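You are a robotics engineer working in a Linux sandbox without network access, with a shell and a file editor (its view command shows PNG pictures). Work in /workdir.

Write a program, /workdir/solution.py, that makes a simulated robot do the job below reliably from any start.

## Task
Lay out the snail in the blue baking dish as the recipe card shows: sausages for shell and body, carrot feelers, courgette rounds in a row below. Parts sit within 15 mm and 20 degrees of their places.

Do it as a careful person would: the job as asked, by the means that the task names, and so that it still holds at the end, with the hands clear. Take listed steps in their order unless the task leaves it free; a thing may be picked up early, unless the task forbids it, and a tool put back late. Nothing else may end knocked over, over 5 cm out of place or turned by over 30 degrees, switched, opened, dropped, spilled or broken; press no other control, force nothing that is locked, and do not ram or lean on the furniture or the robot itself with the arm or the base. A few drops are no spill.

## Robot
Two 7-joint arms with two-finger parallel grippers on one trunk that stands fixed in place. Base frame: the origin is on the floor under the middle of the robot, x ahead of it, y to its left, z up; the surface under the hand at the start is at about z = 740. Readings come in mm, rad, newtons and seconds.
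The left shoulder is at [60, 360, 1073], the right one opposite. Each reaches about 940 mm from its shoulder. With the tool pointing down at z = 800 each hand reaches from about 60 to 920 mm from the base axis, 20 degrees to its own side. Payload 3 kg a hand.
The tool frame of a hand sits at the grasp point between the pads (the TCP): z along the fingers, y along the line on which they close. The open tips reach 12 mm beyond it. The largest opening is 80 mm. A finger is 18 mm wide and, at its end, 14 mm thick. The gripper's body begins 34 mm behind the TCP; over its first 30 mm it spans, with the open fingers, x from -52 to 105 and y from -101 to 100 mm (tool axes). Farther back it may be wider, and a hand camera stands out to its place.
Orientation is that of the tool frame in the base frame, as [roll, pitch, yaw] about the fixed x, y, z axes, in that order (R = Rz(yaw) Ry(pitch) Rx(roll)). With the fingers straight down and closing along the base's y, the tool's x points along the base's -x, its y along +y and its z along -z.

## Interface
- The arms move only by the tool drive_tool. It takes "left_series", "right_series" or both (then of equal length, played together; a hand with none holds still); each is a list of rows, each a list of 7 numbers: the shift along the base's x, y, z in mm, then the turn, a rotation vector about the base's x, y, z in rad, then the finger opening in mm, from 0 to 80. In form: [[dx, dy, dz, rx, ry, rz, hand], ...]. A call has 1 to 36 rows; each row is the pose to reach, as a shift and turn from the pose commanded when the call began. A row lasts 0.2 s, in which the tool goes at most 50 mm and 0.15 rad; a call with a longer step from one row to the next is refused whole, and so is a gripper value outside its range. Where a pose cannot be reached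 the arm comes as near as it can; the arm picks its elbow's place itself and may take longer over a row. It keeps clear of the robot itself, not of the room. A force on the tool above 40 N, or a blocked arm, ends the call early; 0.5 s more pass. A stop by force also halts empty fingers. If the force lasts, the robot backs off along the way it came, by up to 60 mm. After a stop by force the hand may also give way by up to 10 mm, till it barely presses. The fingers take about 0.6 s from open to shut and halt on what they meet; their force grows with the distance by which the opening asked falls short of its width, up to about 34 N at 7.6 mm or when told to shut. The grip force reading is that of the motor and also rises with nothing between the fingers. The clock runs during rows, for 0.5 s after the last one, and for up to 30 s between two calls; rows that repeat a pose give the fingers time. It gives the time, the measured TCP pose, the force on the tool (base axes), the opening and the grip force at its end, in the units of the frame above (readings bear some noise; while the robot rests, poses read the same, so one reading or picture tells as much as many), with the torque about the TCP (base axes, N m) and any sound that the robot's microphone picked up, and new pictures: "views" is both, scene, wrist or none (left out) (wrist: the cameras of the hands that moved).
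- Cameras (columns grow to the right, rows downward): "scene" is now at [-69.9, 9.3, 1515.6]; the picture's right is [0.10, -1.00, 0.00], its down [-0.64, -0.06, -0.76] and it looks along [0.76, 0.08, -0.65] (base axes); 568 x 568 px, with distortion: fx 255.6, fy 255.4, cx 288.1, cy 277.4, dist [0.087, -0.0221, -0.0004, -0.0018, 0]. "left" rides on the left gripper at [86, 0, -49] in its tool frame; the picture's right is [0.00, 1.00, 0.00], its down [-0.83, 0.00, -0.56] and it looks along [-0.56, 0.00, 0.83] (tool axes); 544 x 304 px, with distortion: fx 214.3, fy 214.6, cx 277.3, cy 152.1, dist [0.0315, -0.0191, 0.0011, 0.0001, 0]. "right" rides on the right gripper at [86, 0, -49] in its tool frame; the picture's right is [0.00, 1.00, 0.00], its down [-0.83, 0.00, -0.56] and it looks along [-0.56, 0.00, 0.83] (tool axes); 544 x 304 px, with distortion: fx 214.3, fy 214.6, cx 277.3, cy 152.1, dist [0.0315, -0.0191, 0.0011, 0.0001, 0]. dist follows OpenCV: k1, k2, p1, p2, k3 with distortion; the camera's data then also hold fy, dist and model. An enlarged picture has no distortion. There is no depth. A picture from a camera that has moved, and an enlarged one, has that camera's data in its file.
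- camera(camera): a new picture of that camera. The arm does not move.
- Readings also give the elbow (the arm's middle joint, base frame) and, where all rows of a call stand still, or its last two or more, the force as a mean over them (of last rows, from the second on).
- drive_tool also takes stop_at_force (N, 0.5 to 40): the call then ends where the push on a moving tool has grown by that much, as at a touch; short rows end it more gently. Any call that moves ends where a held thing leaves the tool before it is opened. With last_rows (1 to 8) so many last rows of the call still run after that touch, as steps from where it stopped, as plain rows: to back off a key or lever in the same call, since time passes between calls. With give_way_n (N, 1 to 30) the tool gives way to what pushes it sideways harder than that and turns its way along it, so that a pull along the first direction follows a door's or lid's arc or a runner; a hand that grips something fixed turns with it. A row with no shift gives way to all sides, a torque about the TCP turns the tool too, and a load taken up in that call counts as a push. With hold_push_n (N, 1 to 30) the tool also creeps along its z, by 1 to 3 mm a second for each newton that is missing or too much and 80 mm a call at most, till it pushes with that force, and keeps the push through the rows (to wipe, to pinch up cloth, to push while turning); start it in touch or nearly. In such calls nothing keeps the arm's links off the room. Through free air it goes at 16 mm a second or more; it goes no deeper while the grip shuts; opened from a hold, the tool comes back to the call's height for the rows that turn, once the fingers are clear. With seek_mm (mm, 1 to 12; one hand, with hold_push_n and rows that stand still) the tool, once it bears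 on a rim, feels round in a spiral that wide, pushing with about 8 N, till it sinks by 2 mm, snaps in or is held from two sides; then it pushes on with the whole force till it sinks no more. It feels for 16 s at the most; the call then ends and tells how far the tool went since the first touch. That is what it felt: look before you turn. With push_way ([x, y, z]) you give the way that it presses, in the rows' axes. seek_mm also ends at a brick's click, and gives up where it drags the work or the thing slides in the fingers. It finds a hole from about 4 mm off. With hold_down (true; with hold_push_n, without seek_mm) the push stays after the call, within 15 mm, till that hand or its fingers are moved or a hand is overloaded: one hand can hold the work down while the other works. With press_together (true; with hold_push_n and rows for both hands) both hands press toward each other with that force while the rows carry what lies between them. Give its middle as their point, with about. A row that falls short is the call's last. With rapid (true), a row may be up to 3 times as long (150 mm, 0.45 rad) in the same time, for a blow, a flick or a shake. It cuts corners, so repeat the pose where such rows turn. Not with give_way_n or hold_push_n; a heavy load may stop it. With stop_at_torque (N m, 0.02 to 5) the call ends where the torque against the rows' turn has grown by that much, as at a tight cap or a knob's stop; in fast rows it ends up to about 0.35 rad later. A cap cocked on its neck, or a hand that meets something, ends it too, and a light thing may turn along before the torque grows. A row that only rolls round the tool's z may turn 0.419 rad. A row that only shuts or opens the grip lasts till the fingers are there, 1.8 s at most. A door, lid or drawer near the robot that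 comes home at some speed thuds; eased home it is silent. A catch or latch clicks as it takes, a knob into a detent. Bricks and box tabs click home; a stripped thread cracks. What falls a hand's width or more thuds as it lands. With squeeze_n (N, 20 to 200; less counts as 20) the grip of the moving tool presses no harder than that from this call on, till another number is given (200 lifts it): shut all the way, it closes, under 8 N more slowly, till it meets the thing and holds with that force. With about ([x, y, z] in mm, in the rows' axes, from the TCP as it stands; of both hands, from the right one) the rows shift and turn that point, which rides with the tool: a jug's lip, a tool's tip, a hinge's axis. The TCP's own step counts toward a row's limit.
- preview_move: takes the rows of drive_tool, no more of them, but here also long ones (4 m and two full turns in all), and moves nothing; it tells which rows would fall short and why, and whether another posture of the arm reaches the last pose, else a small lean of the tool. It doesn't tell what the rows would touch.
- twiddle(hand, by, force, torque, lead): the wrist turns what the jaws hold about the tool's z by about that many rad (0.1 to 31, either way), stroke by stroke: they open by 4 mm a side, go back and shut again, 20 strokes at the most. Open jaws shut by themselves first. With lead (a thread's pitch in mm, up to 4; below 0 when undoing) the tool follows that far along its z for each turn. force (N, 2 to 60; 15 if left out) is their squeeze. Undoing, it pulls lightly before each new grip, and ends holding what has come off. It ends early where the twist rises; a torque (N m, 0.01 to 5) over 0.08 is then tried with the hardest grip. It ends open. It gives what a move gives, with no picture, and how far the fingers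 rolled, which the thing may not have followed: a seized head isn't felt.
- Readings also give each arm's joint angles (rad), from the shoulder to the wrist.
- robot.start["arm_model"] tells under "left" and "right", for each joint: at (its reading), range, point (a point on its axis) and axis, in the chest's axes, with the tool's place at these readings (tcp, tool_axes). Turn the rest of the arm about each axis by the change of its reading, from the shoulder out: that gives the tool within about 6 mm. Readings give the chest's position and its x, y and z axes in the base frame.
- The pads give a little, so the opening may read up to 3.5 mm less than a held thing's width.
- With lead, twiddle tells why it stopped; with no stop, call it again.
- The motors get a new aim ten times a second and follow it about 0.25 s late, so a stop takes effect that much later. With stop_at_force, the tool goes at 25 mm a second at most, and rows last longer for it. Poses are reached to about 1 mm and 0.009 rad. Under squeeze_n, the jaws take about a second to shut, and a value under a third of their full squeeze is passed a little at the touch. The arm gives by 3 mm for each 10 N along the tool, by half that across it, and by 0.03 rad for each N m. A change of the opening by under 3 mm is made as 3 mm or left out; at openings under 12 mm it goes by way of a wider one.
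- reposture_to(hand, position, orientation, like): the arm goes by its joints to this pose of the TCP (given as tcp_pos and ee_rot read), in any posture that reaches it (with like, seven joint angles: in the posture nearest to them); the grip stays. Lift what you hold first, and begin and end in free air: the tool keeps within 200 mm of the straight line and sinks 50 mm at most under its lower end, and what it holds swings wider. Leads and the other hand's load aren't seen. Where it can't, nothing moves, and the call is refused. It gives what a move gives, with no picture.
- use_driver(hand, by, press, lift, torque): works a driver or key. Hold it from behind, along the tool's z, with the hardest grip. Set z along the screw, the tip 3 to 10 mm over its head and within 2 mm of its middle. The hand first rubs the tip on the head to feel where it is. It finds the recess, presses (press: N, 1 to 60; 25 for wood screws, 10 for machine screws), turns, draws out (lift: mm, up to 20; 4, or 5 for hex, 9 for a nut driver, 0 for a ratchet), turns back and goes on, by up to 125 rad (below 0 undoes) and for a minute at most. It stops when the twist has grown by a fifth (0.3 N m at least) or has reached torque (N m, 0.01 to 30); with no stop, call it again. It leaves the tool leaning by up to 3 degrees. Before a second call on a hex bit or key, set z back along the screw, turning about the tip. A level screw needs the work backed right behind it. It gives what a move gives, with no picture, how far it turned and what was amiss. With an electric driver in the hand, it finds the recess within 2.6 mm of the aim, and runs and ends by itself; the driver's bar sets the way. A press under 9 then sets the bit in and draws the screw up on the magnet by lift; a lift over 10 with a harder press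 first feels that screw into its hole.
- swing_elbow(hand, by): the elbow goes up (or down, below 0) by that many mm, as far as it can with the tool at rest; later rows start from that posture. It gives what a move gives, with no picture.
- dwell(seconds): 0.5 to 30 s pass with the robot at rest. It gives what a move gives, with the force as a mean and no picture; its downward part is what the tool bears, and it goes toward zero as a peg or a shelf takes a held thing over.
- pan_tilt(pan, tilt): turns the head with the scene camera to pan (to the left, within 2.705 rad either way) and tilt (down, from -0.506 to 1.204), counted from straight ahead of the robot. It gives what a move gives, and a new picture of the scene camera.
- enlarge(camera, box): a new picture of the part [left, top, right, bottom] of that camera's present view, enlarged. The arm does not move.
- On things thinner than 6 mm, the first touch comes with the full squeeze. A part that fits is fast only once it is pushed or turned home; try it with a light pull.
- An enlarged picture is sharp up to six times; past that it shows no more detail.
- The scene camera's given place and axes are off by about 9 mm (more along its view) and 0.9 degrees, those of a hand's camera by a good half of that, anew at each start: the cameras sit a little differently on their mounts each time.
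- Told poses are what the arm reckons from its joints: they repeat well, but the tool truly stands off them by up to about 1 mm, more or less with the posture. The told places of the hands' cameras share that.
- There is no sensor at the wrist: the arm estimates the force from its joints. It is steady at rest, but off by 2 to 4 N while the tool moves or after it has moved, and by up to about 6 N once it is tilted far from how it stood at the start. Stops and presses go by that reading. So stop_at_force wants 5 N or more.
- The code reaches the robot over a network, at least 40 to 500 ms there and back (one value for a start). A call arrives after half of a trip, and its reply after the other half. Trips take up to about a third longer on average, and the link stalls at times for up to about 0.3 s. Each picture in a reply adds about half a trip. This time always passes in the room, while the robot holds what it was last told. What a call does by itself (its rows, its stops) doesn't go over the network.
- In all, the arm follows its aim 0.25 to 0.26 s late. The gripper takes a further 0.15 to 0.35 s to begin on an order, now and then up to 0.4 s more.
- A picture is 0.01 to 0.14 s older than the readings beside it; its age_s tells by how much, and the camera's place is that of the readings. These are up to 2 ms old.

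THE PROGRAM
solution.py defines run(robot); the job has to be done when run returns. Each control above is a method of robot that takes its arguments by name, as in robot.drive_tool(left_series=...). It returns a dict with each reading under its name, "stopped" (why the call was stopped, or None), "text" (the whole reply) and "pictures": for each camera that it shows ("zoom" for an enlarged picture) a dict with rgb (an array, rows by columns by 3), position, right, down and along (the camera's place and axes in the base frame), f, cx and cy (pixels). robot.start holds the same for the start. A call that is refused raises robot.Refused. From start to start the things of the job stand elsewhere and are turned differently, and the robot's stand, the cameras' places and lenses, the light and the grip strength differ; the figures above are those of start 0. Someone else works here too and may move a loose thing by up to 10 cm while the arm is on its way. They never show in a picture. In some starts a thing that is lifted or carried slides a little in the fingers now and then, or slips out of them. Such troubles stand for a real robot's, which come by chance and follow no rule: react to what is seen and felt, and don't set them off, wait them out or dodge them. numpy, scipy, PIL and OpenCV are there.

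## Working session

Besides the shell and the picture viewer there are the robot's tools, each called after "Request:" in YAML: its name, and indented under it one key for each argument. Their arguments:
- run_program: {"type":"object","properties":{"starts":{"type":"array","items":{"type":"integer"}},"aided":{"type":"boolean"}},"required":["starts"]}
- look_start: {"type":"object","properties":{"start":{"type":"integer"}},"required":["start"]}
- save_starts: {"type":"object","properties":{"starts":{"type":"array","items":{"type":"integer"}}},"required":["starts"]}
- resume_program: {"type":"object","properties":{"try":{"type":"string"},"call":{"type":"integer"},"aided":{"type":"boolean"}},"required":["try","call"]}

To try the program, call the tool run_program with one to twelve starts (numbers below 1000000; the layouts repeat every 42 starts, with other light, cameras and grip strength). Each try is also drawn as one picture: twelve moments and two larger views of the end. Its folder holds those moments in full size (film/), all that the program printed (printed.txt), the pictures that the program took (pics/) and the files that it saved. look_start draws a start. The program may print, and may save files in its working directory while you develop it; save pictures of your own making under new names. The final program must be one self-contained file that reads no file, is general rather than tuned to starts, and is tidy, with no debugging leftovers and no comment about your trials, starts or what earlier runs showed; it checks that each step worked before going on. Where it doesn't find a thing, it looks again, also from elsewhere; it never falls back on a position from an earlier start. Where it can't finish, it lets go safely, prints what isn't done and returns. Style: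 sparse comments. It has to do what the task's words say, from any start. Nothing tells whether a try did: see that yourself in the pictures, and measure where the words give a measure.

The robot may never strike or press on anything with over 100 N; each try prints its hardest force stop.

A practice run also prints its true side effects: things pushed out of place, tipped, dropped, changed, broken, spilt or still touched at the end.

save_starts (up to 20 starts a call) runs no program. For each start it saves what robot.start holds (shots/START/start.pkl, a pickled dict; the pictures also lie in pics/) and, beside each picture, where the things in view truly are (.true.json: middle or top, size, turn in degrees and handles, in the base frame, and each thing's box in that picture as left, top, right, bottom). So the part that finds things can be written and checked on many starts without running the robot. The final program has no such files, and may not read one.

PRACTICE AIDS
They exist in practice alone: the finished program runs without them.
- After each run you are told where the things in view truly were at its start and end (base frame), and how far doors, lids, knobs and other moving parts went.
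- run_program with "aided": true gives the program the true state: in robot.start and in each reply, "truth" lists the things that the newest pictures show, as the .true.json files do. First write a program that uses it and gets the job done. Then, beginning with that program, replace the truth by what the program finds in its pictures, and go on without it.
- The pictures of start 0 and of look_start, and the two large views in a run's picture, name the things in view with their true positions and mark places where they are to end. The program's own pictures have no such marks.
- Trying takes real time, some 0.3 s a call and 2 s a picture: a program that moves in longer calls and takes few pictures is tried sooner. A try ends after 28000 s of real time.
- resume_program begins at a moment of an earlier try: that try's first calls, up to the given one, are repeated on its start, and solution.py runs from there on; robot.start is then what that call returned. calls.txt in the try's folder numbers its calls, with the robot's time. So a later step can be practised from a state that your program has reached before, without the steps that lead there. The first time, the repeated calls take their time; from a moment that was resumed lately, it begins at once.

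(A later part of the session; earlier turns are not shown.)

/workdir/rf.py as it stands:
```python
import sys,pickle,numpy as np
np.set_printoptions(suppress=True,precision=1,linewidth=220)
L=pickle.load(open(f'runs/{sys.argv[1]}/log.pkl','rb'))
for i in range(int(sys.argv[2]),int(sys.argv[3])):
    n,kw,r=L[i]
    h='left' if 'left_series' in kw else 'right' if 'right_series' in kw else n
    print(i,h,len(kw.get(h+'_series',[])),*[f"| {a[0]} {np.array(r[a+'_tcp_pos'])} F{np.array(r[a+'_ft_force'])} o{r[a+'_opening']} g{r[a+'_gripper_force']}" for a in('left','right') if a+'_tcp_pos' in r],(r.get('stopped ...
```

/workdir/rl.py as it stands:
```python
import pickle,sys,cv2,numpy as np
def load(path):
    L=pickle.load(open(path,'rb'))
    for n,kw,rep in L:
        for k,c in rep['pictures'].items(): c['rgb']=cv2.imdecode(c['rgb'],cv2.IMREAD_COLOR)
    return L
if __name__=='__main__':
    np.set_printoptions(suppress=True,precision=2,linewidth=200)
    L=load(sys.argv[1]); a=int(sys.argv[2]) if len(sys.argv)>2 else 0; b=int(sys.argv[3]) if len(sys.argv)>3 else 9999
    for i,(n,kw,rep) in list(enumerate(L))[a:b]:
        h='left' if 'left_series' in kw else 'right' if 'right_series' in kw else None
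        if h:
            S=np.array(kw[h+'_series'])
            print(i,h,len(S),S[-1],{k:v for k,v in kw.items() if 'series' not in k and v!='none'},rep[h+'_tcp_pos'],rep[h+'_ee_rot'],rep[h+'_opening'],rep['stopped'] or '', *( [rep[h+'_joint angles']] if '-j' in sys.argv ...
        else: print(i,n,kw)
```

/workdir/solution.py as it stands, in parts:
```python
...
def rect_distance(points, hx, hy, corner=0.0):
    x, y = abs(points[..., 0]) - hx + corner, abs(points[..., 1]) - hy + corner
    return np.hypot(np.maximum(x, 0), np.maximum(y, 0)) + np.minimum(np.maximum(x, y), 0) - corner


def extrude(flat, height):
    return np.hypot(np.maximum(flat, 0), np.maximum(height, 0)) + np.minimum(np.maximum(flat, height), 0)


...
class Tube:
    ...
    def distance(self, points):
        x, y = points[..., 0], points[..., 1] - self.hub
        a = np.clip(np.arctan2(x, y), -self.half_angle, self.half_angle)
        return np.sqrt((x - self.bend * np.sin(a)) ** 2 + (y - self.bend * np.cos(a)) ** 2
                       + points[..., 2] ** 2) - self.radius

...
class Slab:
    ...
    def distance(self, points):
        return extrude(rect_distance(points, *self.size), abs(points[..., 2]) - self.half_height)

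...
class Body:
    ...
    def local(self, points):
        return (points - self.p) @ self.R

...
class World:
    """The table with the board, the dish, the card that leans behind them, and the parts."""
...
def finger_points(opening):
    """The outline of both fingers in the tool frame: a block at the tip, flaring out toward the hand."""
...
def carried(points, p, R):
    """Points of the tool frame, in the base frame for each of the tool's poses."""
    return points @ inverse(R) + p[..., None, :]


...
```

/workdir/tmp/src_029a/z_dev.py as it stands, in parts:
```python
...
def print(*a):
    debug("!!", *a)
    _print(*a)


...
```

```bash
cd /workdir; sed -n 335,349p src/a_geom.py; cat src/c_arm.py
```

```text
def finger_points(opening):
    """The outline of both fingers in the tool frame: a block at the tip, flaring out toward the hand."""
    one = [(x, y, z) for x in (-9, -3, 3, 9) for y, z in
           ((0, TIP), (7, TIP), (14, TIP), (14, 7), (14, 2), (14, -3), (17.5, -9), (21, -15), (24.5, -21), (29, -29))]
    one = np.array(one + [(x, 0, 5) for x in (-9, 9)], float)
    one = one + np.multiply.outer(np.asarray(opening) / 2, (0, 1, 0))[..., None, :]
    return np.concatenate([one, one * (1, -1, 1)], -2)


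HAND_POINTS = np.vstack([rect_loop(30, 101, 0, 16)[0] - 34 * UP, rect_loop(52, 101, 0, 40)[0] - 62 * UP,
                         rect_loop(20, 23, 0, 16)[0] + (86, 0, -36), rect_loop(24, 23, 0, 30)[0] + (94, 0, -70),
                         rect_loop(11, 60, 0, 16)[0] + (-41, 0, -40)]
                        + [rect_loop(60, 60, 60, 99)[0][::4] - z * UP for z in (130, 200, 260)])


# ---------------------------------------------------------------- arms

class Mishap(Exception):
    """A step went wrong; the job looks again and retries."""


def tool_frame(yaw, lean=(0, 0, 0)):
    return rot(lean) @ rot_z(yaw) @ DOWN


def carried(points, p, R):
    """Points of the tool frame, in the base frame for each of the tool's poses."""
    return points @ inverse(R) + p[..., None, :]


class Arm:
    def __init__(self, robot, name, side):
        self.robot, self.name, self.side, self.camera = robot, name, side, Camera()
        self.shoulder = np.array(robot.start["chest position"]) + (60, 360 * side, 0)
        self.rest = np.array([590.0, 560.0 * side, 1010.0])
        self.load, self.hold, self.view, self.tangled = None, None, None, False
        self.read(robot.start)
        self.aim_p, self.aim_R, self.grip = self.p, self.R, 80.0

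    def read(self, reply):
        self.p = np.array(reply[self.name + "_tcp_pos"], float)
        self.R = Rotation.from_euler("xyz", reply[self.name + "_ee_rot"]).as_matrix()
        self.opening, self.squeeze = float(reply[self.name + "_opening"]), float(reply[self.name + "_gripper_force"])
        self.tangled |= abs(reply[self.name + "_joint angles"][2]) > 1.5

    def angles(self, p, R):
        """The tool's lean, its yaw, and how far that is from the middle of the wrist's range."""
        lean, way = swing(-UP, R[..., 2]), p - self.shoulder
        level = rot(-lean) @ R
        middle = np.arctan2(way[..., 1], way[..., 0]) - 0.98 * self.side
        twist = wrap(np.arctan2(-level[..., 1, 0], -level[..., 0, 0]) - middle)
        return lean, middle + twist, twist

    def slack(self, p, R):
        """How far a pose is inside the limits of the arm's stretch and of the wrist's roll."""
        way = p - 207 * R[..., 2] - self.shoulder
        stretch = np.hypot(dot(way, R[..., 2]), norm(np.cross(way, R[..., 2])) - 88)
        return np.minimum(719.4 - stretch, 150 * (2.58 - abs(self.angles(p, R)[2])))

    def overreach(self, p, R):
        """How far the tool points outward of the forearm, which makes the wrist flip over."""
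        way = (p - 207 * R[..., 2] - self.shoulder) * (1, 1, 0)
        return np.arcsin(dot(R[..., 2], unit(way))) - (norm(way) - 345) / 520

    def path(self, *poses):
        """Rows, as places and orientations, on straight lines from the first pose through the others."""
        keys = [np.r_[p, np.hstack(self.angles(p, R)[:2])] for p, R in poses]
        rows = [keys[0][None]]
        for a, b in zip(keys, keys[1:]):
            count = max(norm(b[:3] - a[:3]) / 34, (norm(b[3:6] - a[3:6]) + abs(b[6] - a[6])) / 0.11)
            rows.append(np.linspace(a, b, int(count + 0.99) + 1)[1:])
        rows = np.vstack(rows)
        return rows[:, :3], tool_frame(rows[:, 6], rows[:, 3:6])

    def follow(self, places, frames, look=False, **options):
        """Drive through the rows; gives the reason of an early stop, or None."""
        rows = list(zip(places, frames))
        gripping = not self.load and abs(self.opening - self.grip) > 3 and len(rows) > 1
        rows = rows[1:] + rows[-1:] * max(1, gripping * (7 - len(rows)))
        while rows:
            base_p = self.aim_p + 0.3 * (self.p - self.aim_p)
            base_R = rot(0.3 * rotvec(self.R @ self.aim_R.T)) @ self.aim_R
            series = []
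            while rows and len(series) < 36 and not (series and norm(np.array(series[-1][3:6])) > 2.3):
                self.aim_p, self.aim_R = rows.pop(0)
                series.append(np.r_[self.aim_p - base_p, rotvec(self.aim_R @ base_R.T), self.grip].tolist())
            views = "wrist" if look and not rows else "none"
            reply = self.robot.drive_tool(**{self.name + "_series": series}, views=views, **options)
            self.read(reply)
            if reply["stopped"] or not self.at(self.aim_p, self.aim_R):
                self.aim_p, self.aim_R = self.p, self.R
                self.tangled |= not reply["stopped"]
                return reply["stopped"] or "it fell short"
        if look:
            self.see(reply)
        return None

    def see(self, reply=None):
        if self.name not in (reply or {}).get("pictures", {}):
            reply = self.robot.camera(camera=self.name)
        self.view = View(reply["pictures"][self.name], self.camera, (self.p, self.R, self.opening))
        return self.view

    def move(self, *poses, **options):
        return self.follow(*self.path((self.aim_p, self.aim_R), *poses), **options)

        self.grip = float(np.clip(opening, 0, 80))
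        for _ in range(3):
            before = self.opening
            self.move(squeeze_n=20)
            holding = not self.grip and self.squeeze > 8
            if holding or abs(self.opening - self.grip) < 2 or abs(self.opening - before) < 0.5:
                break

    def at(self, p, R):
        return norm(self.p - p) < 7 and norm(rotvec(self.R @ R.T)) < 0.07

    def outline(self):
        """Points on the hand and on what it holds, in the tool frame."""
        load = [carried(self.load.shape.skin, self.hold.held_p[0], self.hold.held_R[0])] if self.load else []
        return np.vstack([HAND_POINTS, finger_points(max(self.grip, self.opening)), *load])

    def travel(self, world, p, R, look=False):
        """Go to the pose above the dish's rim and clear of the card."""
        outline, routes = self.outline(), []

        def lifted(places, frames):
            lowest = carried(outline, places, frames)[..., 2].min(-1)
            return places + np.multiply.outer(np.maximum(RIM_Z + 12 - lowest, 0), UP), frames

        start, end = lifted(self.aim_p, self.aim_R), lifted(p, R)
        for pull in (0, 40, 90, 150, 220):
            vias = [(q - (pull, 0, 0), frame) for q, frame in (start, end)]
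            legs = (self.path((self.aim_p, self.aim_R), start), lifted(*self.path(start, *vias, end)),
                    self.path(end, (p, R)))
            places, frames = (np.concatenate([leg[k][i > 0:] for i, leg in enumerate(legs)]) for k in (0, 1))
            room = world.card_distance(carried(outline, places, frames)).min(-1)
            margin = min(room.min() - min(room[0], room[-1], 20), self.slack(places, frames)[1:].min(initial=0))
            routes.append((min(margin, -1), places, frames))
            if margin >= -1:
                break
        stop = self.follow(*max(routes, key=lambda route: route[0])[1:], look=look)
        if stop:
            raise Mishap(f"the {self.name} hand didn't get there: {stop}")

    def untangle(self, world):
        """Rise, and take up the first posture again at the place of rest."""
        try:
            self.travel(world, self.rest, DOWN)
        except Mishap:
            self.move((np.array([*self.p[:2], self.rest[2]]), self.R))
        with contextlib.suppress(self.robot.Refused):
            self.read(self.robot.reposture_to(hand=self.name, position=self.rest.tolist(),
                                              orientation=[np.pi, 0, np.pi],
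                                              like=list(self.robot.start[self.name + "_joint angles"])))
        self.aim_p, self.aim_R, self.tangled = self.p, self.R, False

    def look(self, world, p, turn=0.0, lean=0.0):
        """A view from that place or a nearer one; turn and outward lean count from the way from the shoulder."""
        way = unit((p - self.shoulder) * (1, 1, 0))
        R = tool_frame(np.arctan2(way[1], way[0]) + self.side * np.clip(turn, -3.2, 1.3), lean * np.cross(way, UP))
        for p in p - np.arange(0, norm((p - self.shoulder)[:2]) - 340, 10)[:, None] * way:
            if self.slack(p, R) > 15 and world.card_distance(carried(self.outline(), p, R)).min() > 20:
                break
        self.travel(world, p, R, look=True)
        return self.view
```

```bash
cd /workdir; export OMP_NUM_THREADS=1; python rl.py runs/045_start72/log.pkl 159 166 | cut -c1-300; cat pics.py; ls runs/045_start72 runs/045_start72/film; cat runs/045_start72/calls.txt | sed -n 160,166p | cut -c1-300
```

```text
159 left 3 [  0.05  -0.06 -51.03   0.    -0.    -0.     0.  ] {'stop_at_force': 6} [753.6, 41.6, 772.8] [3.138, 0.002, -0.002] 21.6 
160 left 1 [ 0.05 -0.03 -0.27  0.   -0.    0.   27.35] {'squeeze_n': 20} [753.4, 41.5, 771.7] [3.138, 0.002, -0.002] 27.7 
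161 left 4 [ 0.11  0.   72.06  0.   -0.    0.   27.35] {'views': 'wrist'} [753.2, 41.6, 843.5] [-3.137, 0.0, 0.0] 27.7 
162 left 10 [-166.26  211.48  -27.3    -0.02   -0.12   -0.38   33.25] {'views': 'wrist'} [586.6, 253.5, 816.8] [-3.142, -0.122, -0.382] 33.6 
163 left 4 [  6.21  -2.88 -49.72   0.    -0.    -0.    33.25] {'stop_at_force': 8} [593.3, 251.4, 773.5] [3.14, -0.122, -0.382] 33.6 stopped in row 4 (left hand): the force on the tool changed by as much as was asked; the commanded pose now lies on the row's line, as far along as the tool got
164 left 3 [-5.63  1.17 42.98  0.   -0.   -0.   33.25] {} [587.2, 252.3, 816.3] [-3.14, -0.122, -0.382] 33.6 
165 left 23 [18.27 -0.6  35.4  -0.18  0.11  2.32 33.25] {} [606.1, 251.8, 851.6] [3.101, 0.038, 1.946] 33.6 
"""pics.py run call... : montage of the pictures of these calls"""
import sys,numpy as np,cv2,rl
L=rl.load(f'runs/{sys.argv[1]}/log.pkl'); ims=[]
for i in map(int,sys.argv[2:]):
    for k,c in L[i][2]['pictures'].items():
        im=c['rgb'].copy()
        if k=='scene': im=im[130:434,12:556].copy()
        ims.append(cv2.putText(im,f'{i} {k}',(4,16),0,0.6,(255,255,0),2))
n=3 if len(ims)>4 else 2
while len(ims)%n: ims.append(ims[0]*0)
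cv2.imwrite('tmp/b.png',np.vstack([np.hstack(ims[i:i+n]) for i in range(0,len(ims),n)])[...,::-1])
runs/045_start72:
calls.txt
debug.txt
film
film.png
log.pkl
pics
printed.txt
solution.py

runs/045_start72/film:
00_0s.png
01_51s.png
02_109s.png
03_183s.png
04_292s.png
05_401s.png
06_629s.png
07_822s.png
08_1016s.png
09_1255s.png
10_1471s.png
11_1766s.png
160 536.9 s drive_tool
161 538.5 s drive_tool
162 542.4 s drive_tool
163 545.9 s drive_tool
164 547.2 s drive_tool
165 552.7 s drive_tool
166 557.4 s drive_tool
```

```bash
cd /workdir; export OMP_NUM_THREADS=1; python - <<'E'
import rl,cv2,numpy as np
L=rl.load('runs/045_start72/log.pkl')
ims=[]
for i in (162,169,256):
    for k,c in L[i][2]['pictures'].items():
        ims.append(cv2.resize(c['rgb'],None,fx=2,fy=2,interpolation=cv2.INTER_CUBIC))
cv2.imwrite('tmp/b.png',np.vstack(ims[:2])[...,::-1])
for i in (163,170,176,191,257,272,278):
    r=L[i][2]; print(i,r['left_tcp_pos'],r['left_ee_rot'],r['left_ft_force'],r['left_torque'],r['left_opening'])
E
cat runs/045_start72/printed.txt | tail -30 | cut -c1-250
```

```text
163 [593.3, 251.4, 773.5] [3.14, -0.122, -0.382] [-1.0, 2.2, -0.7] [0.17, -0.18, -0.01] 33.6
170 [591.8, 251.0, 774.9] [3.14, 0.122, 2.765] [-1.4, 2.0, 0.1] [-0.1, -0.17, -0.02] 33.6
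176 [592.6, 253.1, 770.1] [-3.138, 0.122, 2.756] [-2.8, 2.4, 0.6] [0.07, -0.34, -0.09] 33.6
191 [591.7, 251.5, 773.3] [-3.138, 0.124, 2.761] [-1.6, 0.6, -1.1] [0.07, -0.27, -0.05] 33.6
257 [593.3, 252.4, 774.1] [-3.133, 0.009, 2.761] [-0.7, 2.1, 0.4] [0.0, -0.23, -0.02] 33.6
272 [593.5, 251.2, 776.1] [-3.138, 0.005, 2.765] [-1.0, 3.1, 1.3] [-0.04, -0.06, -0.03] 33.6
278 [593.8, 250.5, 777.4] [-3.14, 0.002, 2.765] [0.2, 2.1, 1.3] [0.0, -0.13, -0.08] 33.6
Trouble: something seems to have moved.
Trouble: the right hand didn't get there: it fell short.
Trouble: the fingers met something above the long.
Trouble: the fingers met something above the long.
Trouble: the fingers met something above the long.
Trouble: the fingers met something above the long.
Trouble: the fingers met something above the long.
Trouble: the fingers met something above the long.
Trouble: the fingers met something above the long.
Trouble: the fingers met something above the long.
Trouble: the fingers met something above the long.
Trouble: the fingers met something above the long.
Trouble: the fingers met something above the long.
Trouble: the fingers met something above the long.
Trouble: the fingers met something above the long.
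Trouble: the fingers met something above the long.
Trouble: the fingers met something above the long.
Trouble: the fingers met something above the long.
Trouble: the fingers met something above the long.
Trouble: the fingers met something above the long.
Trouble: the fingers met something above the long.
Trouble: the fingers met something above the long.
Trouble: the fingers met something above the long.
Not done: the long -85 mm right of and 63 mm above the dish's middle.
Not done: the long -85 mm right of and -28 mm above the dish's middle.
```

View /workdir/tmp/b.png

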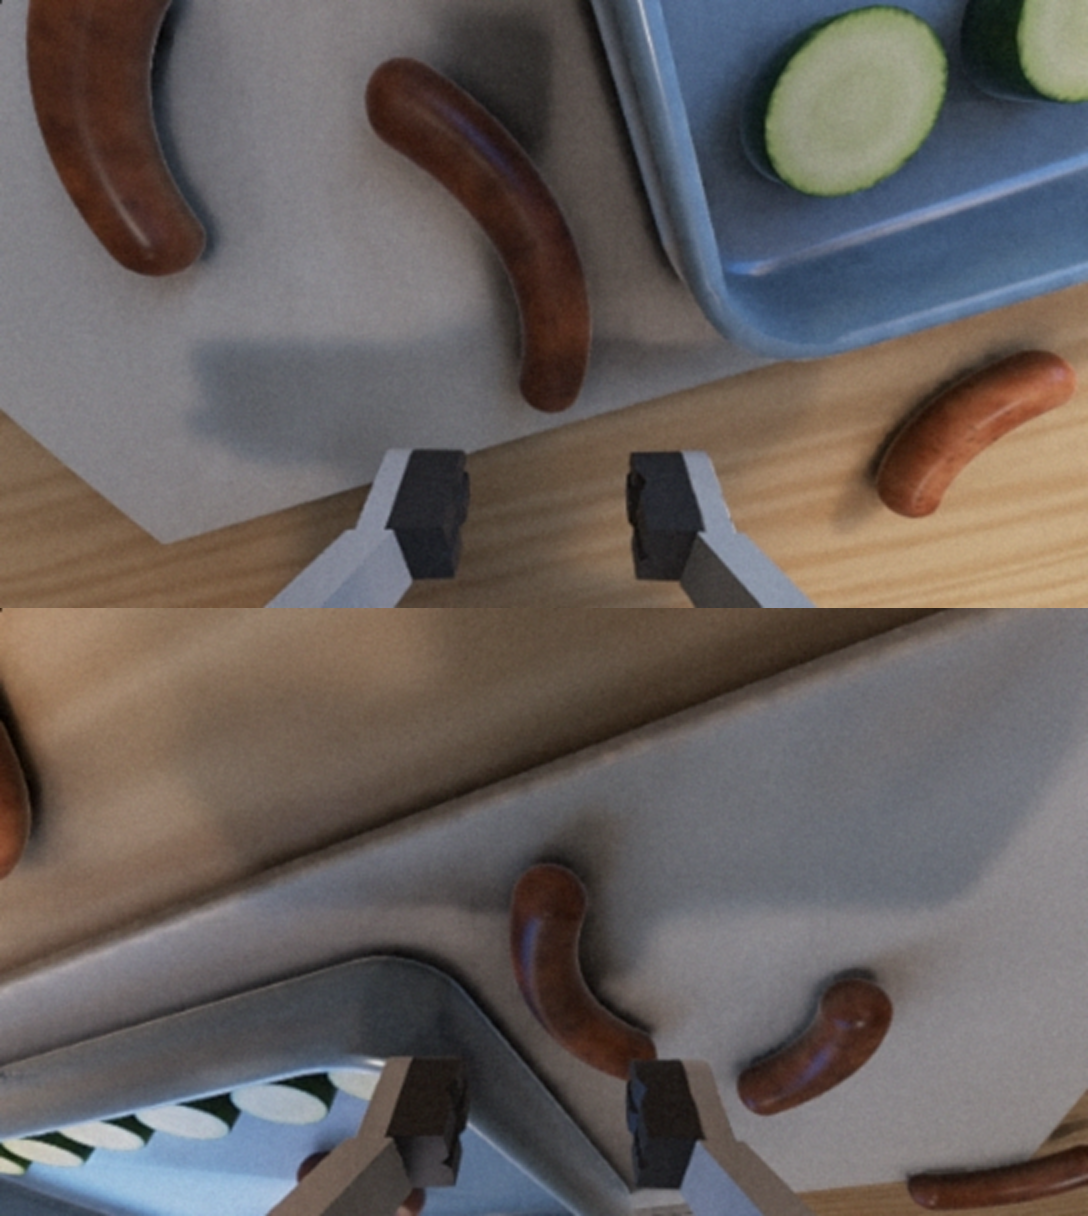

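View /workdir/runs/045_start72/film/07_822s.png

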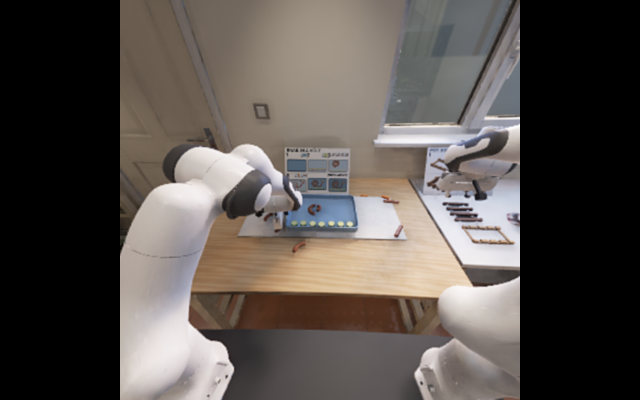

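```bash
cd /workdir; export OMP_NUM_THREADS=1; python - <<'E'
import rl,numpy as np, importlib.util
spec=importlib.util.spec_from_file_location('s','solution.py'); S=importlib.util.module_from_spec(spec); spec.loader.exec_module(S)
from scipy.spatial.transform import Rotation as Ro
L=rl.load('runs/045_start72/log.pkl')
w=S.World(720,20,0)
for i,l in enumerate(L):
    r=l[2]
    if not isinstance(r,dict) or not r.get('stopped'): continue
    if 'as much as' not in r['stopped']:
        print(i,l[0],r['stopped'][:150],r['left_tcp_pos'],r['right_tcp_pos']); continue
    if 162<i<345 and r['left_tcp_pos'][0]<597:
        p=np.array(r['left_tcp_pos']);R=Ro.from_euler('xyz',r['left_ee_rot']).as_matrix()
        # dense finger
        f=S.finger_points(r['left_opening']); 
        f=np.vstack([f]+[f[:-1]*(1-a)+f[1:]*a for a in (.25,.5,.75)])
        q=w.dish.local(S.carried(f,p,R))
        d0=w.dish.shape.distance(q).min()
        flat=S.rect_distance(q,135,190)
        d1=S.extrude(abs(flat+.5)-3.5,q[:,2]-2.5).min()
        print(i,p,'round',round(d0,1),'square',round(d1,1), 'hand',round(w.dish.distance(S.carried(S.HAND_POINTS,p,R)).min(),1))
E
```

```text
163 [593.3 251.4 773.5] round 9.1 square -0.0 hand 19.0
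170 [591.8 251.  774.9] round 9.8 square 0.2 hand 20.2
176 [592.6 253.1 770.1] round 10.6 square 0.3 hand 15.6
191 drive_tool stopped in row 3 (left hand): the force on the tool passed its limit at 40 N (the readings are from after the stop); the commanded pose is now the mea [591.7, 251.5, 773.3] [589.9, -560.1, 1010.2]
197 [593.1 251.8 772.1] round 9.3 square -0.3 hand 17.9
203 [593.3 252.4 771.5] round 9.5 square 0.0 hand 17.0
218 [592.6 252.2 772.2] round 9.9 square 0.1 hand 17.8
224 [593.2 251.7 773.3] round 9.6 square 0.3 hand 18.9
230 [592.2 251.6 773.2] round 9.8 square 0.2 hand 18.5
245 [592.1 251.5 773.1] round 9.9 square 0.2 hand 18.8
251 [593.  251.9 772.9] round 9.4 square -0.0 hand 18.4
257 [593.3 252.4 774.1] round 7.8 square 0.3 hand 16.7
272 [593.5 251.2 776.1] round 7.1 square -0.2 hand 18.5
278 [593.8 250.5 777.4] round 6.6 square -0.1 hand 19.6
284 [594.3 251.  776.2] round 6.5 square -0.4 hand 18.5
292 drive_tool stopped in row 5 (left hand): the force on the tool passed its limit at 40 N (the readings are from after the stop); the commanded pose is now the mea [620.9, 249.1, 782.0] [589.9, -560.1, 1010.2]
299 [593.9 252.6 774.3] round 7.2 square 0.3 hand 16.4
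305 [593.6 251.  776.3] round 6.9 square -0.4 hand 18.6
311 [593.1 251.1 776.5] round 7.3 square -0.3 hand 18.7
326 [593.2 252.3 774.1] round 7.5 square 0.1 hand 16.3
332 [593.3 252.3 774.3] round 7.6 square 0.1 hand 16.4
338 [593.  252.3 773.9] round 7.9 square 0.2 hand 16.4
```

```bash
cd /workdir; export OMP_NUM_THREADS=1; python rl.py runs/045_start72/log.pkl 289 295 | cut -c1-330; python rf.py 045_start72 289 295; python rl.py runs/045_start72/log.pkl 181 186 | cut -c1-250;  python rl.py runs/045_start72/log.pkl 189 192 | cut -c1-250; grep -n "Dish.size\|dish.distance\|dish.shape" src/*.py | cut -c1-170; cat ed.py
```

```text
289 left 6 [  0.35  -1.61 -41.48  -0.    -0.     0.13  37.82] {'views': 'wrist'} [620.5, 250.5, 837.8] [3.141, -0.003, 1.583] 37.8 
290 left 3 [  0.12  -0.16 -49.82  -0.     0.    -0.    37.82] {'stop_at_force': 8} [620.8, 250.5, 788.7] [3.139, -0.003, 1.583] 37.8 
291 left 2 [-0.1  -0.12 -9.09 -0.    0.   -0.   37.82] {'stop_at_force': 5} [620.5, 249.3, 782.5] [3.141, -0.003, 1.583] 37.8 stopped in row 2 (left hand): the force on the tool changed by as much as was asked; the commanded pose now lies on the row's line, as far along as the tool got
292 left 28 [ 0.    0.    0.   -0.    0.   -0.   37.82] {'hold_push_n': 7, 'push_way': [0, 0, -1]} [620.9, 249.1, 782.0] [3.141, -0.003, 1.583] 37.8 stopped in row 5 (left hand): the force on the tool passed its limit at 40 N (the readings are from after the stop); the commanded pose is now the measured one
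293 left 2 [ 0.    0.   15.   -0.    0.   -0.   37.82] {} [620.8, 249.5, 795.7] [3.141, -0.003, 1.583] 37.8 
294 left 4 [ 0.01 -0.22 72.39 -0.    0.   -0.   37.82] {'views': 'wrist'} [620.9, 249.5, 868.1] [3.139, -0.003, 1.585] 37.8 
289 left 6 | l [620.5 250.5 837.8] F[-0.1  1.2  1.2] o37.8 g0.0 | r [ 589.9 -560.2 1010.2] F[-1.7  1.2 -2.2] o64.4 g0.1  
290 left 3 | l [620.8 250.5 788.7] F[-0.3  0.7 -0.6] o37.8 g0.1 | r [ 589.9 -560.1 1010.2] F[-1.8  1.2 -2.2] o64.4 g0.0  
291 left 2 | l [620.5 249.3 782.5] F[-0.1  0.1  0. ] o37.8 g0.0 | r [ 590.  -560.1 1010.2] F[-1.7  1.1 -2.2] o64.4 g0.2 stopped in row 2 (left hand): the force on the tool changed by as much as was asked; the c 
292 left 28 | l [620.9 249.1 782. ] F[-1.4  0.6  2.9] o37.8 g0.4 | r [ 589.9 -560.1 1010.2] F[-0.8  1.4 -2.5] o64.4 g0.1 stopped in row 5 (left hand): the force on the tool passed its limit at 40 N (the readings 
293 left 2 | l [620.8 249.5 795.7] F[ 0.3  1.7 -0.7] o37.8 g0.0 | r [ 590.  -560.1 1010.1] F[ 0.4  1.2 -0.8] o64.4 g0.0  
294 left 4 | l [620.9 249.5 868.1] F[-0.6  0.8 -0.9] o37.8 g0.0 | r [ 590.  -560.  1010.2] F[-0.2  0.9 -1.8] o64.4 g0.1  
181 left 6 [  0.01  -1.52 -41.66   0.     0.     0.13  37.82] {'views': 'wrist'} [620.5, 250.3, 838.8] [-3.141, 0.0, 1.585] 37.8 
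182 left 3 [  0.21  -0.07 -50.12   0.    -0.    -0.    37.82] {'stop_at_force': 8} [620.7, 250.4, 787.8] [-3.141, 0.0, 1.585] 37.8 
183 left 2 [-0.03 -0.07 -8.82  0.   -0.   -0.   37.82] {'stop_at_force': 5} [621.1, 250.6, 782.2] [-3.141, 0.0, 1.585] 37.8 stopped in row 2 (left hand): the force on the tool changed by as much as was asked; the commanded pose now lies on the row's 
184 left 28 [ 0.   -0.    0.    0.   -0.   -0.   37.82] {'hold_push_n': 7, 'push_way': [0, 0, -1]} [621.4, 250.5, 781.8] [-3.141, 0.0, 1.585] 37.8 
185 left 2 [ 0.21 -0.07 14.72 -0.    0.    0.   37.82] {} [620.6, 250.5, 792.4] [-3.14, 0.0, 1.585] 37.8 
189 left 12 [ -0.06  -0.08 -49.61   0.     0.    -1.2   37.82] {'views': 'wrist'} [620.6, 251.8, 879.4] [-3.141, -0.004, 1.449] 37.8 
190 left 16 [-33.71   1.29 -63.34  -0.11  -0.07   1.31  33.25] {'views': 'wrist'} [587.3, 253.0, 816.0] [-3.14, 0.124, 2.761] 33.6 
191 left 3 [  5.45  -2.28 -49.48   0.     0.     0.    33.25] {'stop_at_force': 8} [591.7, 251.5, 773.3] [-3.138, 0.124, 2.761] 33.6 stopped in row 3 (left hand): the force on the tool passed its limit at 40 N (the readings are from after the stop); 
src/a_geom.py:292:        in_dish = rect_distance(self.dish.local(points), *Dish.size) < 0
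src/a_geom.py:303:        return np.minimum.reduce([points[..., 2] - TABLE_Z, self.board.distance(points), self.dish.distance(points),
src/a_geom.py:329:        foot, rim = (rect_distance(self.dish.local(q), *Dish.size) for q in (points, sight_at(RIM_Z)))
src/d_plan.py:173:    wall = abs(rect_distance(world.dish.local(skin), *Dish.size)).min(-1) - 4
src/e_job.py:88:            if rect_distance(old.local(part.p), *Dish.size) < 0:
def sub(p,a,b,n=1):
    s=open(p).read(); assert s.count(a)>=1,(p,a); assert n==0 or s.count(a)==n,(p,a,s.count(a)); open(p,'w').write(s.replace(a,b))
A,B,C,D,E=['src/'+n for n in('a_geom.py','b_vision.py','c_arm.py','d_plan.py','e_job.py')]
```

```bash
cd /workdir; cat src/b_vision.py
```

```text
# ---------------------------------------------------------------- vision

class Camera:
    """A camera's white point, and its mounting error as a shift and turn in its own axes."""

    def __init__(self):
        self.white, self.shift, self.turn = np.zeros(3), np.zeros(3), np.zeros(3)


class View:
    def __init__(self, picture, camera, tool=None):
        self.camera, self.rgb, self.scores = camera, picture["rgb"], {}
        u, _, vt = np.linalg.svd(np.array([picture["right"], picture["down"], picture["along"]], float))
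        self.told_R, self.told_p = u @ vt, np.array(picture["position"], float)
        self.f = np.array([picture["f"], picture.get("fy", picture["f"])])
        self.centre = np.array([picture["cx"], picture["cy"]])
        self.lens = np.array(picture.get("dist", np.zeros(5)), float)
        self.tool, self.mask = tool, None

    @property
    def p(self):
        return self.told_p + self.camera.shift @ self.told_R

    @property
    def R(self):
        return self.told_R @ rot(self.camera.turn @ self.told_R).T

    def project(self, points):
        q = (points - self.p) @ self.R.T
        x, y = (q[..., k] / np.maximum(q[..., 2], 1e-3) for k in (0, 1))
        r2 = np.minimum(x * x + y * y, 2.6)
        k1, k2, p1, p2, k3 = self.lens
        gain = 1 + r2 * (k1 + r2 * (k2 + r2 * k3))
        x, y = x * gain + 2 * p1 * x * y + p2 * (r2 + 2 * x * x), y * gain + p1 * (r2 + 2 * y * y) + 2 * p2 * x * y
        return np.clip(np.stack([x, y], -1) * self.f + self.centre, -5000, 5000)

    def shows(self, points):
        """Whether the points fall in the picture, clear of the fingers."""
        if self.mask is None:
            self.mask = np.zeros(self.rgb.shape[:2], np.uint8)
            self.mask[3:-3, 3:-3] = 1
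            if self.tool:
                p, R, opening = self.tool
                for finger in np.split(finger_points(opening), 2):
                    root = finger[finger[:, 2] < 0]
                    for piece in (finger[finger[:, 2] > -4] - 1.5 * UP, np.vstack([root, root * (1, 1, 0) - 34 * UP])):
                        hull = cv2.convexHull(np.int32(self.project(piece @ R.T + p)))
                        cv2.fillPoly(self.mask, [hull], 0)
                        cv2.polylines(self.mask, [hull], True, 0, 6)
        pixels = np.int32(np.clip(self.project(points) + 0.5, 0, np.array(self.mask.shape[::-1]) - 1))
        return self.mask[pixels[..., 1], pixels[..., 0]] > 0

    def log_colour(self):
        return np.log(cv2.GaussianBlur(self.rgb.astype(np.float32), (0, 0), 0.8) + 8)

    def score(self, colour, points):
        """How much the picture has that colour at the points, from 0 to 1."""
        if colour not in self.scores:
            red, green, blue = np.moveaxis(self.log_colour() - self.camera.white, -1, 0)
            u, v = red - green, green - blue
            greenness = np.minimum(v - 1.4 * u, v - 0.85 * u)
            wood = greenness[(u > 0.06) & (u < 0.3)]
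            wood = np.clip(np.percentile(wood, 85), 0.01, 0.09) if len(wood) > 3000 else 0.01
            clipped = cv2.blur(self.rgb, (3, 3))[..., 0] > 247
            value = {"meat": (u - 0.65 * v - 0.05) / 0.15,
                     "red": np.maximum((u - 0.14) / 0.24, clipped * (u + v - 0.4) / 0.3),
                     "orange": np.minimum((u + v - 0.45) / 0.36, (v - 0.7 * u - 0.01) / 0.14),
                     "green": np.minimum(greenness - wood - 0.02, 0.25 - u) / 0.11,
                     "blue": -(u + v + 0.05) / 0.24, "white": 1.25 - (u + v) / 0.28}[colour]
            self.scores[colour] = np.clip(value, 0, 1).astype(np.float32)
        pixels = self.project(points)
        return map_coordinates(self.scores[colour], [pixels[..., 1], pixels[..., 0]], order=1, mode="nearest")

    def merit(self, points):
        """Near, steep views count the most."""
        sight = self.p - points
        return self.shows(points) * (sight[..., 2] / norm(sight)) * (200 / norm(sight))


def balance_white(world, views):
    grid = np.array([(x, side * y, 6.0) for x in range(-150, 151, 15) for y in range(250, 411, 15) for side in (1, -1)])
    points = world.board.world(grid)
    for camera in {view.camera for view in views}:
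        samples = []
        for view in (view for view in views if view.camera is camera):
            pixels = np.int32(view.project(points[view.shows(points) & ~world.hidden(view.p, points)]))
            samples.append(view.log_colour()[pixels[:, 1], pixels[:, 0]])
            view.scores = {}
        samples = np.vstack(samples)
        camera.white = np.median(samples - samples[:, 1:2], 0)


def overlapped(world, view, points, colour, skip):
    """Whether another part covers the points in the view, or joins them in the same colour."""
    result = np.zeros(len(points), bool)
    eye = view.p
    sight, depth = unit(points - eye), norm(points - eye)
    for part in world.others(skip):
        if norm(np.cross(part.p - eye, sight)).min(initial=99) < 60:
            beads = part.world(part.shape.beads) - eye
            along = sight @ beads.T
            near = dot(beads, beads) - along ** 2 < (part.shape.bead_radius + 1.0) ** 2
            alike = (part.shape.colour == "green") == (colour == "green")
            result |= (near & ((along < depth[:, None] + 5) | alike)).any(1)
    return result


def find_edges(world, body, view, span, skip):
    """Visible outline points of a body, their normals, the way from them to the seen edge, and px per mm."""
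    eye = view.p
    points, normals = body.shape.outline(body.local(eye))
    points, normals = body.world(points), normals @ body.R.T
    shown = view.shows(points) & view.shows(points + normals) & ~world.hidden(eye, points + 0.6 * UP)
    points, normals = points[shown], normals[shown]
    shown = ~overlapped(world, view, points, body.shape.colour, skip)
    points, normals = points[shown], normals[shown]
    scale = norm(view.project(points + normals) - view.project(points))
    if not len(points):
        return points, normals, scale, scale
    pitch = np.maximum(0.5 / scale, 0.3)
    count = int(span / np.median(pitch)) + 8
    steps = np.arange(-count, count + 1)
    colour = "red" if body.kind == "carrot" else body.shape.colour
    profile = view.score(colour, points[:, None] + (pitch[:, None] * steps)[..., None] * normals[:, None])
    smooth = uniform_filter1d(profile, 5, axis=1)
    drop = smooth[:, :-9] - smooth[:, 9:]
    above, below = profile[:, 4:-5], profile[:, 5:-4]
    valid = (above >= 0.5) & (below < 0.5) & (drop > 0.4)
    way = pitch[:, None] * (steps[4:-5] + (above - 0.5) / np.maximum(above - below, 1e-6))
    pick = np.arange(len(points)), np.where(valid, drop - 0.4 * abs(way) / span, -9).argmax(1)
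    return points, normals, np.where(valid[pick], way[pick], np.nan), scale


def adjust(world, bodies, views, spans, stiffness, cameras=(), skip=None):
    """Move the bodies, and the mounts of the given cameras, till the outlines lie on the seen edges.

    stiffness(body) weighs a body's shift and turn away from the pose that it had before, and its blur in px."""
    anchors = [(body.p.copy(), body.R, stiffness(body)) for body in bodies]
    size = 7 * len(bodies) + 6 * len(cameras)
    for span in spans:
        rows, ways, prior, pull = [], [], np.zeros((size, size)), np.zeros(size)
        for i, body in enumerate(bodies):
            k = 7 * i
            p, R, weight = anchors[i]
            prior[k:k + 7, k:k + 7] = weight
            pull[k:k + 7] = weight @ np.r_[p - body.p, rotvec(R @ body.R.T), 0]
            for view in views:
                points, normals, way, scale = find_edges(world, body, view, span, skip or body)
                seen = ~np.isnan(way)
                points, normals, scale = points[seen], normals[seen], np.minimum(scale[seen], 2.0)
                row = np.zeros((len(points), size))
                row[:, k:k + 7] = np.c_[normals, np.cross(points - body.p, normals), 1 / scale]
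                if view.camera in cameras:
                    j, axes = 7 * len(bodies) + 6 * cameras.index(view.camera), view.told_R.T
                    row[:, j:j + 6] = -np.c_[normals @ axes, np.cross(points - view.p, normals) @ axes]
                rows.append(row * scale[:, None])
                ways.append(way[seen] * scale)
        for i, camera in enumerate(cameras):
            j = 7 * len(bodies) + 6 * i
            weight = np.array([5, 5, 12, 0.012, 0.012, 0.012]) ** -2.0
            prior[j:j + 6, j:j + 6], pull[j:j + 6] = np.diag(weight), -weight * np.r_[camera.shift, camera.turn]
        rows, ways, step = np.vstack(rows), np.concatenate(ways), np.zeros(size)
        for width in (0.6 * span, 0.3 * span, 0.25 * span):
            weighted = rows.T / (1 + ((ways - rows @ step) / width) ** 2)
            step = np.linalg.solve(weighted @ rows + prior, weighted @ ways + pull)
        for i, body in enumerate(bodies):
            body.p, body.R = body.p + step[7 * i:7 * i + 3], rot(step[7 * i + 3:7 * i + 6]) @ body.R
        for i, camera in enumerate(cameras):
            change = step[7 * len(bodies) + 6 * i:][:6]
            camera.shift, camera.turn = camera.shift + change[:3], camera.turn + change[3:]


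def leeway(*sigmas):
    return np.diag(np.array(sigmas, float) ** -2)


def sliding(body):
    return leeway(20, 20, 0.01, 1e-4, 1e-4, 0.5, 0.35)


def floating(body):
    return leeway(20, 20, 8, 0.4, 0.4, 0.5, 0.35)


def agreement(world, body, views, skip=None, tolerance=1.4):
    """The share of the visible outline that lies on an edge, and how many of its points are visible."""
    hits = total = 0
    for view in views:
        _, _, way, scale = find_edges(world, body, view, tolerance + 2.1, skip or body)
        seen = ~np.isnan(way)
        swell = np.clip(np.median(way[seen]), 0, 1.5) if seen.any() else 0
        miss = np.where(seen, way - swell, 99) / np.maximum(1.6 / scale, tolerance)
        hits, total = hits + (1 / (1 + miss ** 4)).sum(), total + len(way)
    return hits / max(total, 1), total


def best_views(body, views, count=4, least=0.12):
    merit = [view.merit(body.world(body.shape.beads)).mean() for view in views]
    return [views[i] for i in np.argsort(merit)[::-1][:count] if merit[i] > least]


def laid_flat(world, body):
    flat = body.moved(body.p, rot(swing(body.R[:, 2], UP)) @ body.R)
    flat.p[2], flat.flat = world.level(body.p) + body.shape.half_height, True
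    return flat


def rocked(flat):
    """A gently bent sausage also stays on its back, with its ends in the air."""
    return flat.moved(flat.p + np.sqrt(0.5) * flat.shape.bulge * UP, flat.R @ rot([-np.pi / 4, 0, 0]))


def fit(world, guess, views, spans, skip):
    """The pose near the guess that the views show, taken as flat where that fits as well; and its agreement."""
    free = guess.moved(guess.p, guess.R)
    free.views, free.flat = views, False
    adjust(world, [free], views, spans, floating, skip=skip)
    free.face_up()
    options = [(free, 0.0)]
    flat = laid_flat(world, free)
    for body in [flat, rocked(flat)] if flat.shape.rocks else [flat]:
        if abs(body.p[2] - free.p[2]) < 6:
            adjust(world, [body], views, (4, 3, 2), sliding, skip=skip)
            skin = body.world(body.shape.skin)
            level = np.ptp(world.level(body.p + 1.1 * (skin - body.p))) == 0
            alone = level and world.part_distance(skin, skip).min() > -2
            if world.fixed_distance(skin).min() > -2.5:
                options.append((body, (0.2 if alone else 0.06) - 0.02 * (body is not flat)))
    best = guess, 0.0, 0.0
    for body, bonus in options:
        quality, total = agreement(world, body, views, skip)
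        skin = body.world(body.shape.skin)
        rests = world.fixed_distance(skin).min() > -6 and world.distance(skin, skip).min() < 6
        if rests and total >= 20 and (body.tilt < 1.2 or body.kind == "round") and quality + bonus > best[2]:
            best = body, quality, quality + bonus
    return best[:2]


def adopt(part, found):
    part.p, part.R, part.flat, part.views, part.known = found.p, found.R, found.flat, found.views, True


def template_guesses(world, kind, blob, grid):
    """Flat poses of that kind which cover the blob of the top-down map best."""
    shape, cell = SHAPES[kind], norm(grid[0, 1] - grid[0, 0])
    span = np.arange(-30, 31) * cell
    patch = np.stack([*np.meshgrid(span, span, indexing="ij"), np.zeros((61, 61))], -1)
    found = []
    for yaw in [0.0] if kind == "round" else np.arange(0, PERIOD.get(kind, 2 * np.pi), np.pi / 12):
        distance = shape.distance(patch @ rot_z(yaw))
        inside, ring = distance < 0, (distance > 2) & (distance < 9)
        match = cv2.filter2D(blob, -1, np.float32(inside / inside.sum() - 0.7 * ring / ring.sum()),
                             borderType=cv2.BORDER_CONSTANT)
        at = np.unravel_index(match.argmax(), match.shape)
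        found.append((match[at], laid_flat(world, Body(kind, grid[at], rot_z(world.board.yaw + yaw)))))
    found.sort(key=lambda pair: -pair[0])
    guesses = []
    for match, guess in found:
        if match > max(0.3, found[0][0] - 0.25) and all(guess.offset(other)[1] > 1 for other in guesses):
            guesses.append(guess)
    return guesses[:2]


def detect(world, views):
    """Look in the views for the parts whose places aren't known."""
    xs, ys = np.meshgrid(np.arange(-340, 300, 2.0), np.arange(-590, 590, 2.0), indexing="ij")
    grid = world.board.world(np.stack([xs, ys, 0 * xs + 14], -1))
    points = grid.reshape(-1, 3)
    weights = [(view.merit(points) * ~world.hidden(view.p, points)) ** 6 for view in views]
    for colour in ("green", "orange", "meat"):
        if all(part.known for part in world.parts if part.shape.colour == colour):
            continue
        chart = sum(w * view.score(colour, points) for w, view in zip(weights, views)) / (sum(weights) + 1e-5)
        chart = np.float32(chart.reshape(xs.shape))
        chart = np.maximum(chart, binary_fill_holes(chart > 0.45) * np.float32(0.8 if colour == "green" else 0))
        tried = {}
        while True:
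            missing = {part.kind: part for part in world.parts if not part.known and part.shape.colour == colour}
            for part in world.others():
                near = norm(grid - part.p) < 70
                chart[near] *= part.distance(grid[near] * (1, 1, 0) + part.p[2] * UP) > 3
            solid = cv2.morphologyEx(np.uint8(chart > 0.45), cv2.MORPH_OPEN, np.ones((4, 4)))
            count, labels, stats, _ = cv2.connectedComponentsWithStats(solid)
            options = []
            for i in (i for i in range(1, count) if 50 < stats[i, 4] < 3000):
                left, top, width, height, _ = stats[i]
                box = np.s_[max(top - 12, 0):top + height + 12, max(left - 12, 0):left + width + 12]
                for kind in missing:
                    key = (kind, *stats[i])
                    if key not in tried:
                        tried[key] = fit_blob(world, kind, chart[box] * (labels[box] == i), grid[box], views)
                    found, quality = tried[key]
                    if quality > 0.6:
                        inside = labels[box] == i
                        distance = found.distance(grid[box] * (1, 1, 0) + found.p[2] * UP)
                        if inside[distance < 0].sum() > 0.5 * (distance < 0).sum():
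                            options.append((quality + 0.5 * (distance[inside] < 4).mean(), key))
            if not options:
                break
            key = max(options)[1]
            adopt(missing[key[0]], tried[key][0])
            tried[key] = None, 0


def fit_blob(world, kind, blob, grid, views):
    best = None, 0.0
    for leans in ([(0, 0)], [(0.7, 0), (-0.7, 0)] + [(0, 0.7), (0, -0.7), (1.5, 0), (0, 1.5)] * (kind == "round")):
        for guess in template_guesses(world, kind, blob, grid):
            chosen = best_views(guess, views)
            for lean in leans if chosen else ():
                start = guess.moved(guess.p, guess.R @ rot([*lean, 0]))
                best = max(best, fit(world, start, chosen, (12, 9, 6, 4, 3, 2), start), key=lambda pair: pair[1])
        if not 0.4 < best[1] < 0.85:
            break
    return best


def track(world, part, views):
    """Confirm or correct a part's pose by new views; False if they show that it isn't there."""
    views = best_views(part, views, least=0.45)
    if agreement(world, part, views)[1] < 18:
        return True
    trial = part.moved(part.p, part.R)
    adjust(world, [trial], views, (9, 6, 4, 3, 2), sliding, skip=part)
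    shift, turn = trial.offset(part)
    quality = agreement(world, trial, views, part)[0]
    if quality > 0.55 and shift < 2.5 and turn < 0.07 and part.views:
        part.views = views + best_views(part, part.views, max(4 - len(views), 0))
        adjust(world, [part], part.views, (3, 2), sliding if part.flat else floating)
    elif quality > 0.7 and part.flat and world.level(trial.p) == world.level(part.p):
        trial.views = views
        adopt(part, trial)
    else:
        rough = agreement(world, part, views, tolerance=3)[0]
        return shift < 3.5 and turn < 0.15 and rough > (0.55 if part.views else 0.75)
    return True


def review(world, views):
    """Bring the parts up to date with new views."""
    for part in world.others():
        part.known = track(world, part, views)
    for part in world.parts:
        if not part.known and best_views(part, views):
            found, quality = fit(world, part, best_views(part, views), (12, 9, 6, 4, 3, 2), part)
            if quality > 0.75:
                adopt(part, found)
    if len(world.others()) < len(world.parts):
        detect(world, views)


def beyond_noise(values, noise):
    return values ** 5 / (values ** 4 + np.array(noise) ** 4)


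def fit_held(world, part, view):
    """Correct the pose of a part between the fingers where the view clearly shows that it has slid."""
    p, R, _ = view.tool
    pivot, to_tool = p + 5 * R[:, 2], np.eye(7)
    to_tool[:3, :3], to_tool[:3, 3:6], to_tool[3:6, 3:6] = R.T, np.cross(pivot - part.p, R.T), R.T
    stiffness = to_tool.T @ leeway(1.5, 0.6, 1.5, 0.15, 0.1, 0.1, 1.5) @ to_tool
    quality, total = agreement(world, part, [view])
    best, found = max(quality + 0.25, 0.55), None
    for slide, pitch in [(0, 0)] + [(0, 0.35), (0, -0.35), (10, 0), (-10, 0)] * bool(quality < 0.35 and total >= 15):
        turn = rot(pitch * R[:, 1])
        trial = part.moved(pivot + turn @ (part.p - pivot) + slide * R[:, 0], turn @ part.R)
        adjust(world, [trial], [view], (9, 6, 4, 3, 2), lambda body: stiffness, skip=part)
        quality, total = agreement(world, trial, [view], part)
        if total >= 10 and quality > best:
            best, found = quality + 0.15, trial
    if found:
        sight = unit(pivot - view.p)
        axes = np.column_stack([sight, R[:, 1], np.cross(sight, R[:, 1])])
        shift = axes @ beyond_noise((found.world(part.local(pivot)) - pivot) @ axes, (12, 2, 2))
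        turn = R @ beyond_noise(rotvec(found.R @ part.R.T) @ R, (0.2, 0.1, 0.14))
        part.p, part.R = pivot + shift + rot(turn) @ (part.p - pivot), rot(turn) @ part.R


def paleness(world, parts, views):
    """How much paler than the others each curved sausage looks; their undersides aren't browned."""
    found = {}
    for view in views:
        colour, tones = view.log_colour(), {}
        for part in (part for part in parts if part.known and part.kind not in PERIOD):
            beads = part.world(part.shape.beads)
            sight = unit(view.p - beads)
            side = unit(np.cross(part.shape.tangents @ part.R.T, sight))
            points = np.vstack([beads + part.shape.half_height * unit(sight + UP) + d * side for d in (-3, 0, 3)])
            pixels = np.int32(view.project(points[view.shows(points) & ~world.hidden(view.p, points)]) + 0.5)
            if len(pixels) >= 20 and view.merit(beads).mean() > 0.15:
                tones[part] = np.median(colour[pixels[:, 1], pixels[:, 0]], 0) @ (-1, 3, -1)
        for part in tones if len(tones) > 1 else ():
            rest = [tone for other, tone in tones.items() if other is not part]
            found.setdefault(part, []).append(tones[part] - np.median(rest))
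    return {part: np.median(values) for part, values in found.items()}


def spot_dish(view):
    """The dish's rough place (x, y, yaw) in a view from the head, or None."""
    xs, ys = np.meshgrid(np.arange(300, 1100, 4.0), np.arange(-600, 600, 4.0), indexing="ij")
    grid = np.stack([xs, ys, 0 * xs + (FLOOR_Z + RIM_Z) / 2], -1)
    colour = view.log_colour()
    pixels = view.project(grid)
    blue = map_coordinates(colour[..., 2] - colour[..., 0], [pixels[..., 1], pixels[..., 0]], order=1)
    for threshold in (0.26, 0.2, 0.34, 0.14, 0.42, 0.08):
        mask = cv2.morphologyEx(np.uint8(blue > threshold), cv2.MORPH_CLOSE, np.ones((3, 3)))
        mask = cv2.morphologyEx(np.uint8(binary_fill_holes(mask)), cv2.MORPH_OPEN, np.ones((7, 7)))
        for contour in cv2.findContours(mask, cv2.RETR_EXTERNAL, cv2.CHAIN_APPROX_NONE)[0]:
            (x, y), (a, b), angle = cv2.minAreaRect(np.float32(grid[contour[:, 0, 1], contour[:, 0, 0], :2]))
            area = 16 * cv2.contourArea(cv2.convexHull(contour))
            if 245 < min(a, b) < 320 and 360 < max(a, b) < 425 and area > 0.85 * a * b:
                return x, y, wrap(2 * np.radians(angle + (90 if a > b else 0))) / 2
    return None


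def dish_stands(world, views):
    quality, total = agreement(world, world.dish, views, tolerance=4.5)
    return total < 15 or quality > 0.45


def contents_stand(world, view):
    """Whether the view shows parts in the dish, and where they were."""
    seen = np.reshape([agreement(world, part, [view], tolerance=3) for part in world.contents()], (-1, 2))
    return seen[:, 0] @ seen[:, 1] > max(0.6 * seen[:, 1].sum(), 30)


def calibrate(world, views):
    """Fit the dish, the board and the cameras' mounts to the views."""
    cameras = list(dict.fromkeys(view.camera for view in views))
    balance_white(world, views)
    adjust(world, [world.dish], views, (30, 20, 12), sliding)
    adjust(world, [world.dish], views, (20, 12, 8, 5, 3, 2), sliding, cameras)
    world.board = world.board.moved(world.dish.p * (1, 1, 0) + (BOARD_Z - 6) * UP, world.dish.R)
    for view in views:
        view.mask = None
    balance_white(world, views)
    adjust(world, [world.board], views, (20, 10, 5, 3), sliding)


def refine(world, views):
    """Fit the mounts once more, to the parts that lie flat as well."""
    cameras = list(dict.fromkeys(view.camera for view in views))
    flat = [part for part in world.others() if part.flat]
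    adjust(world, [world.dish, world.board] + flat, views, (3, 2, 2), sliding, cameras)
    for part in world.others():
        adopt(part, fit(world, part, part.views, (3, 2), part)[0])
```

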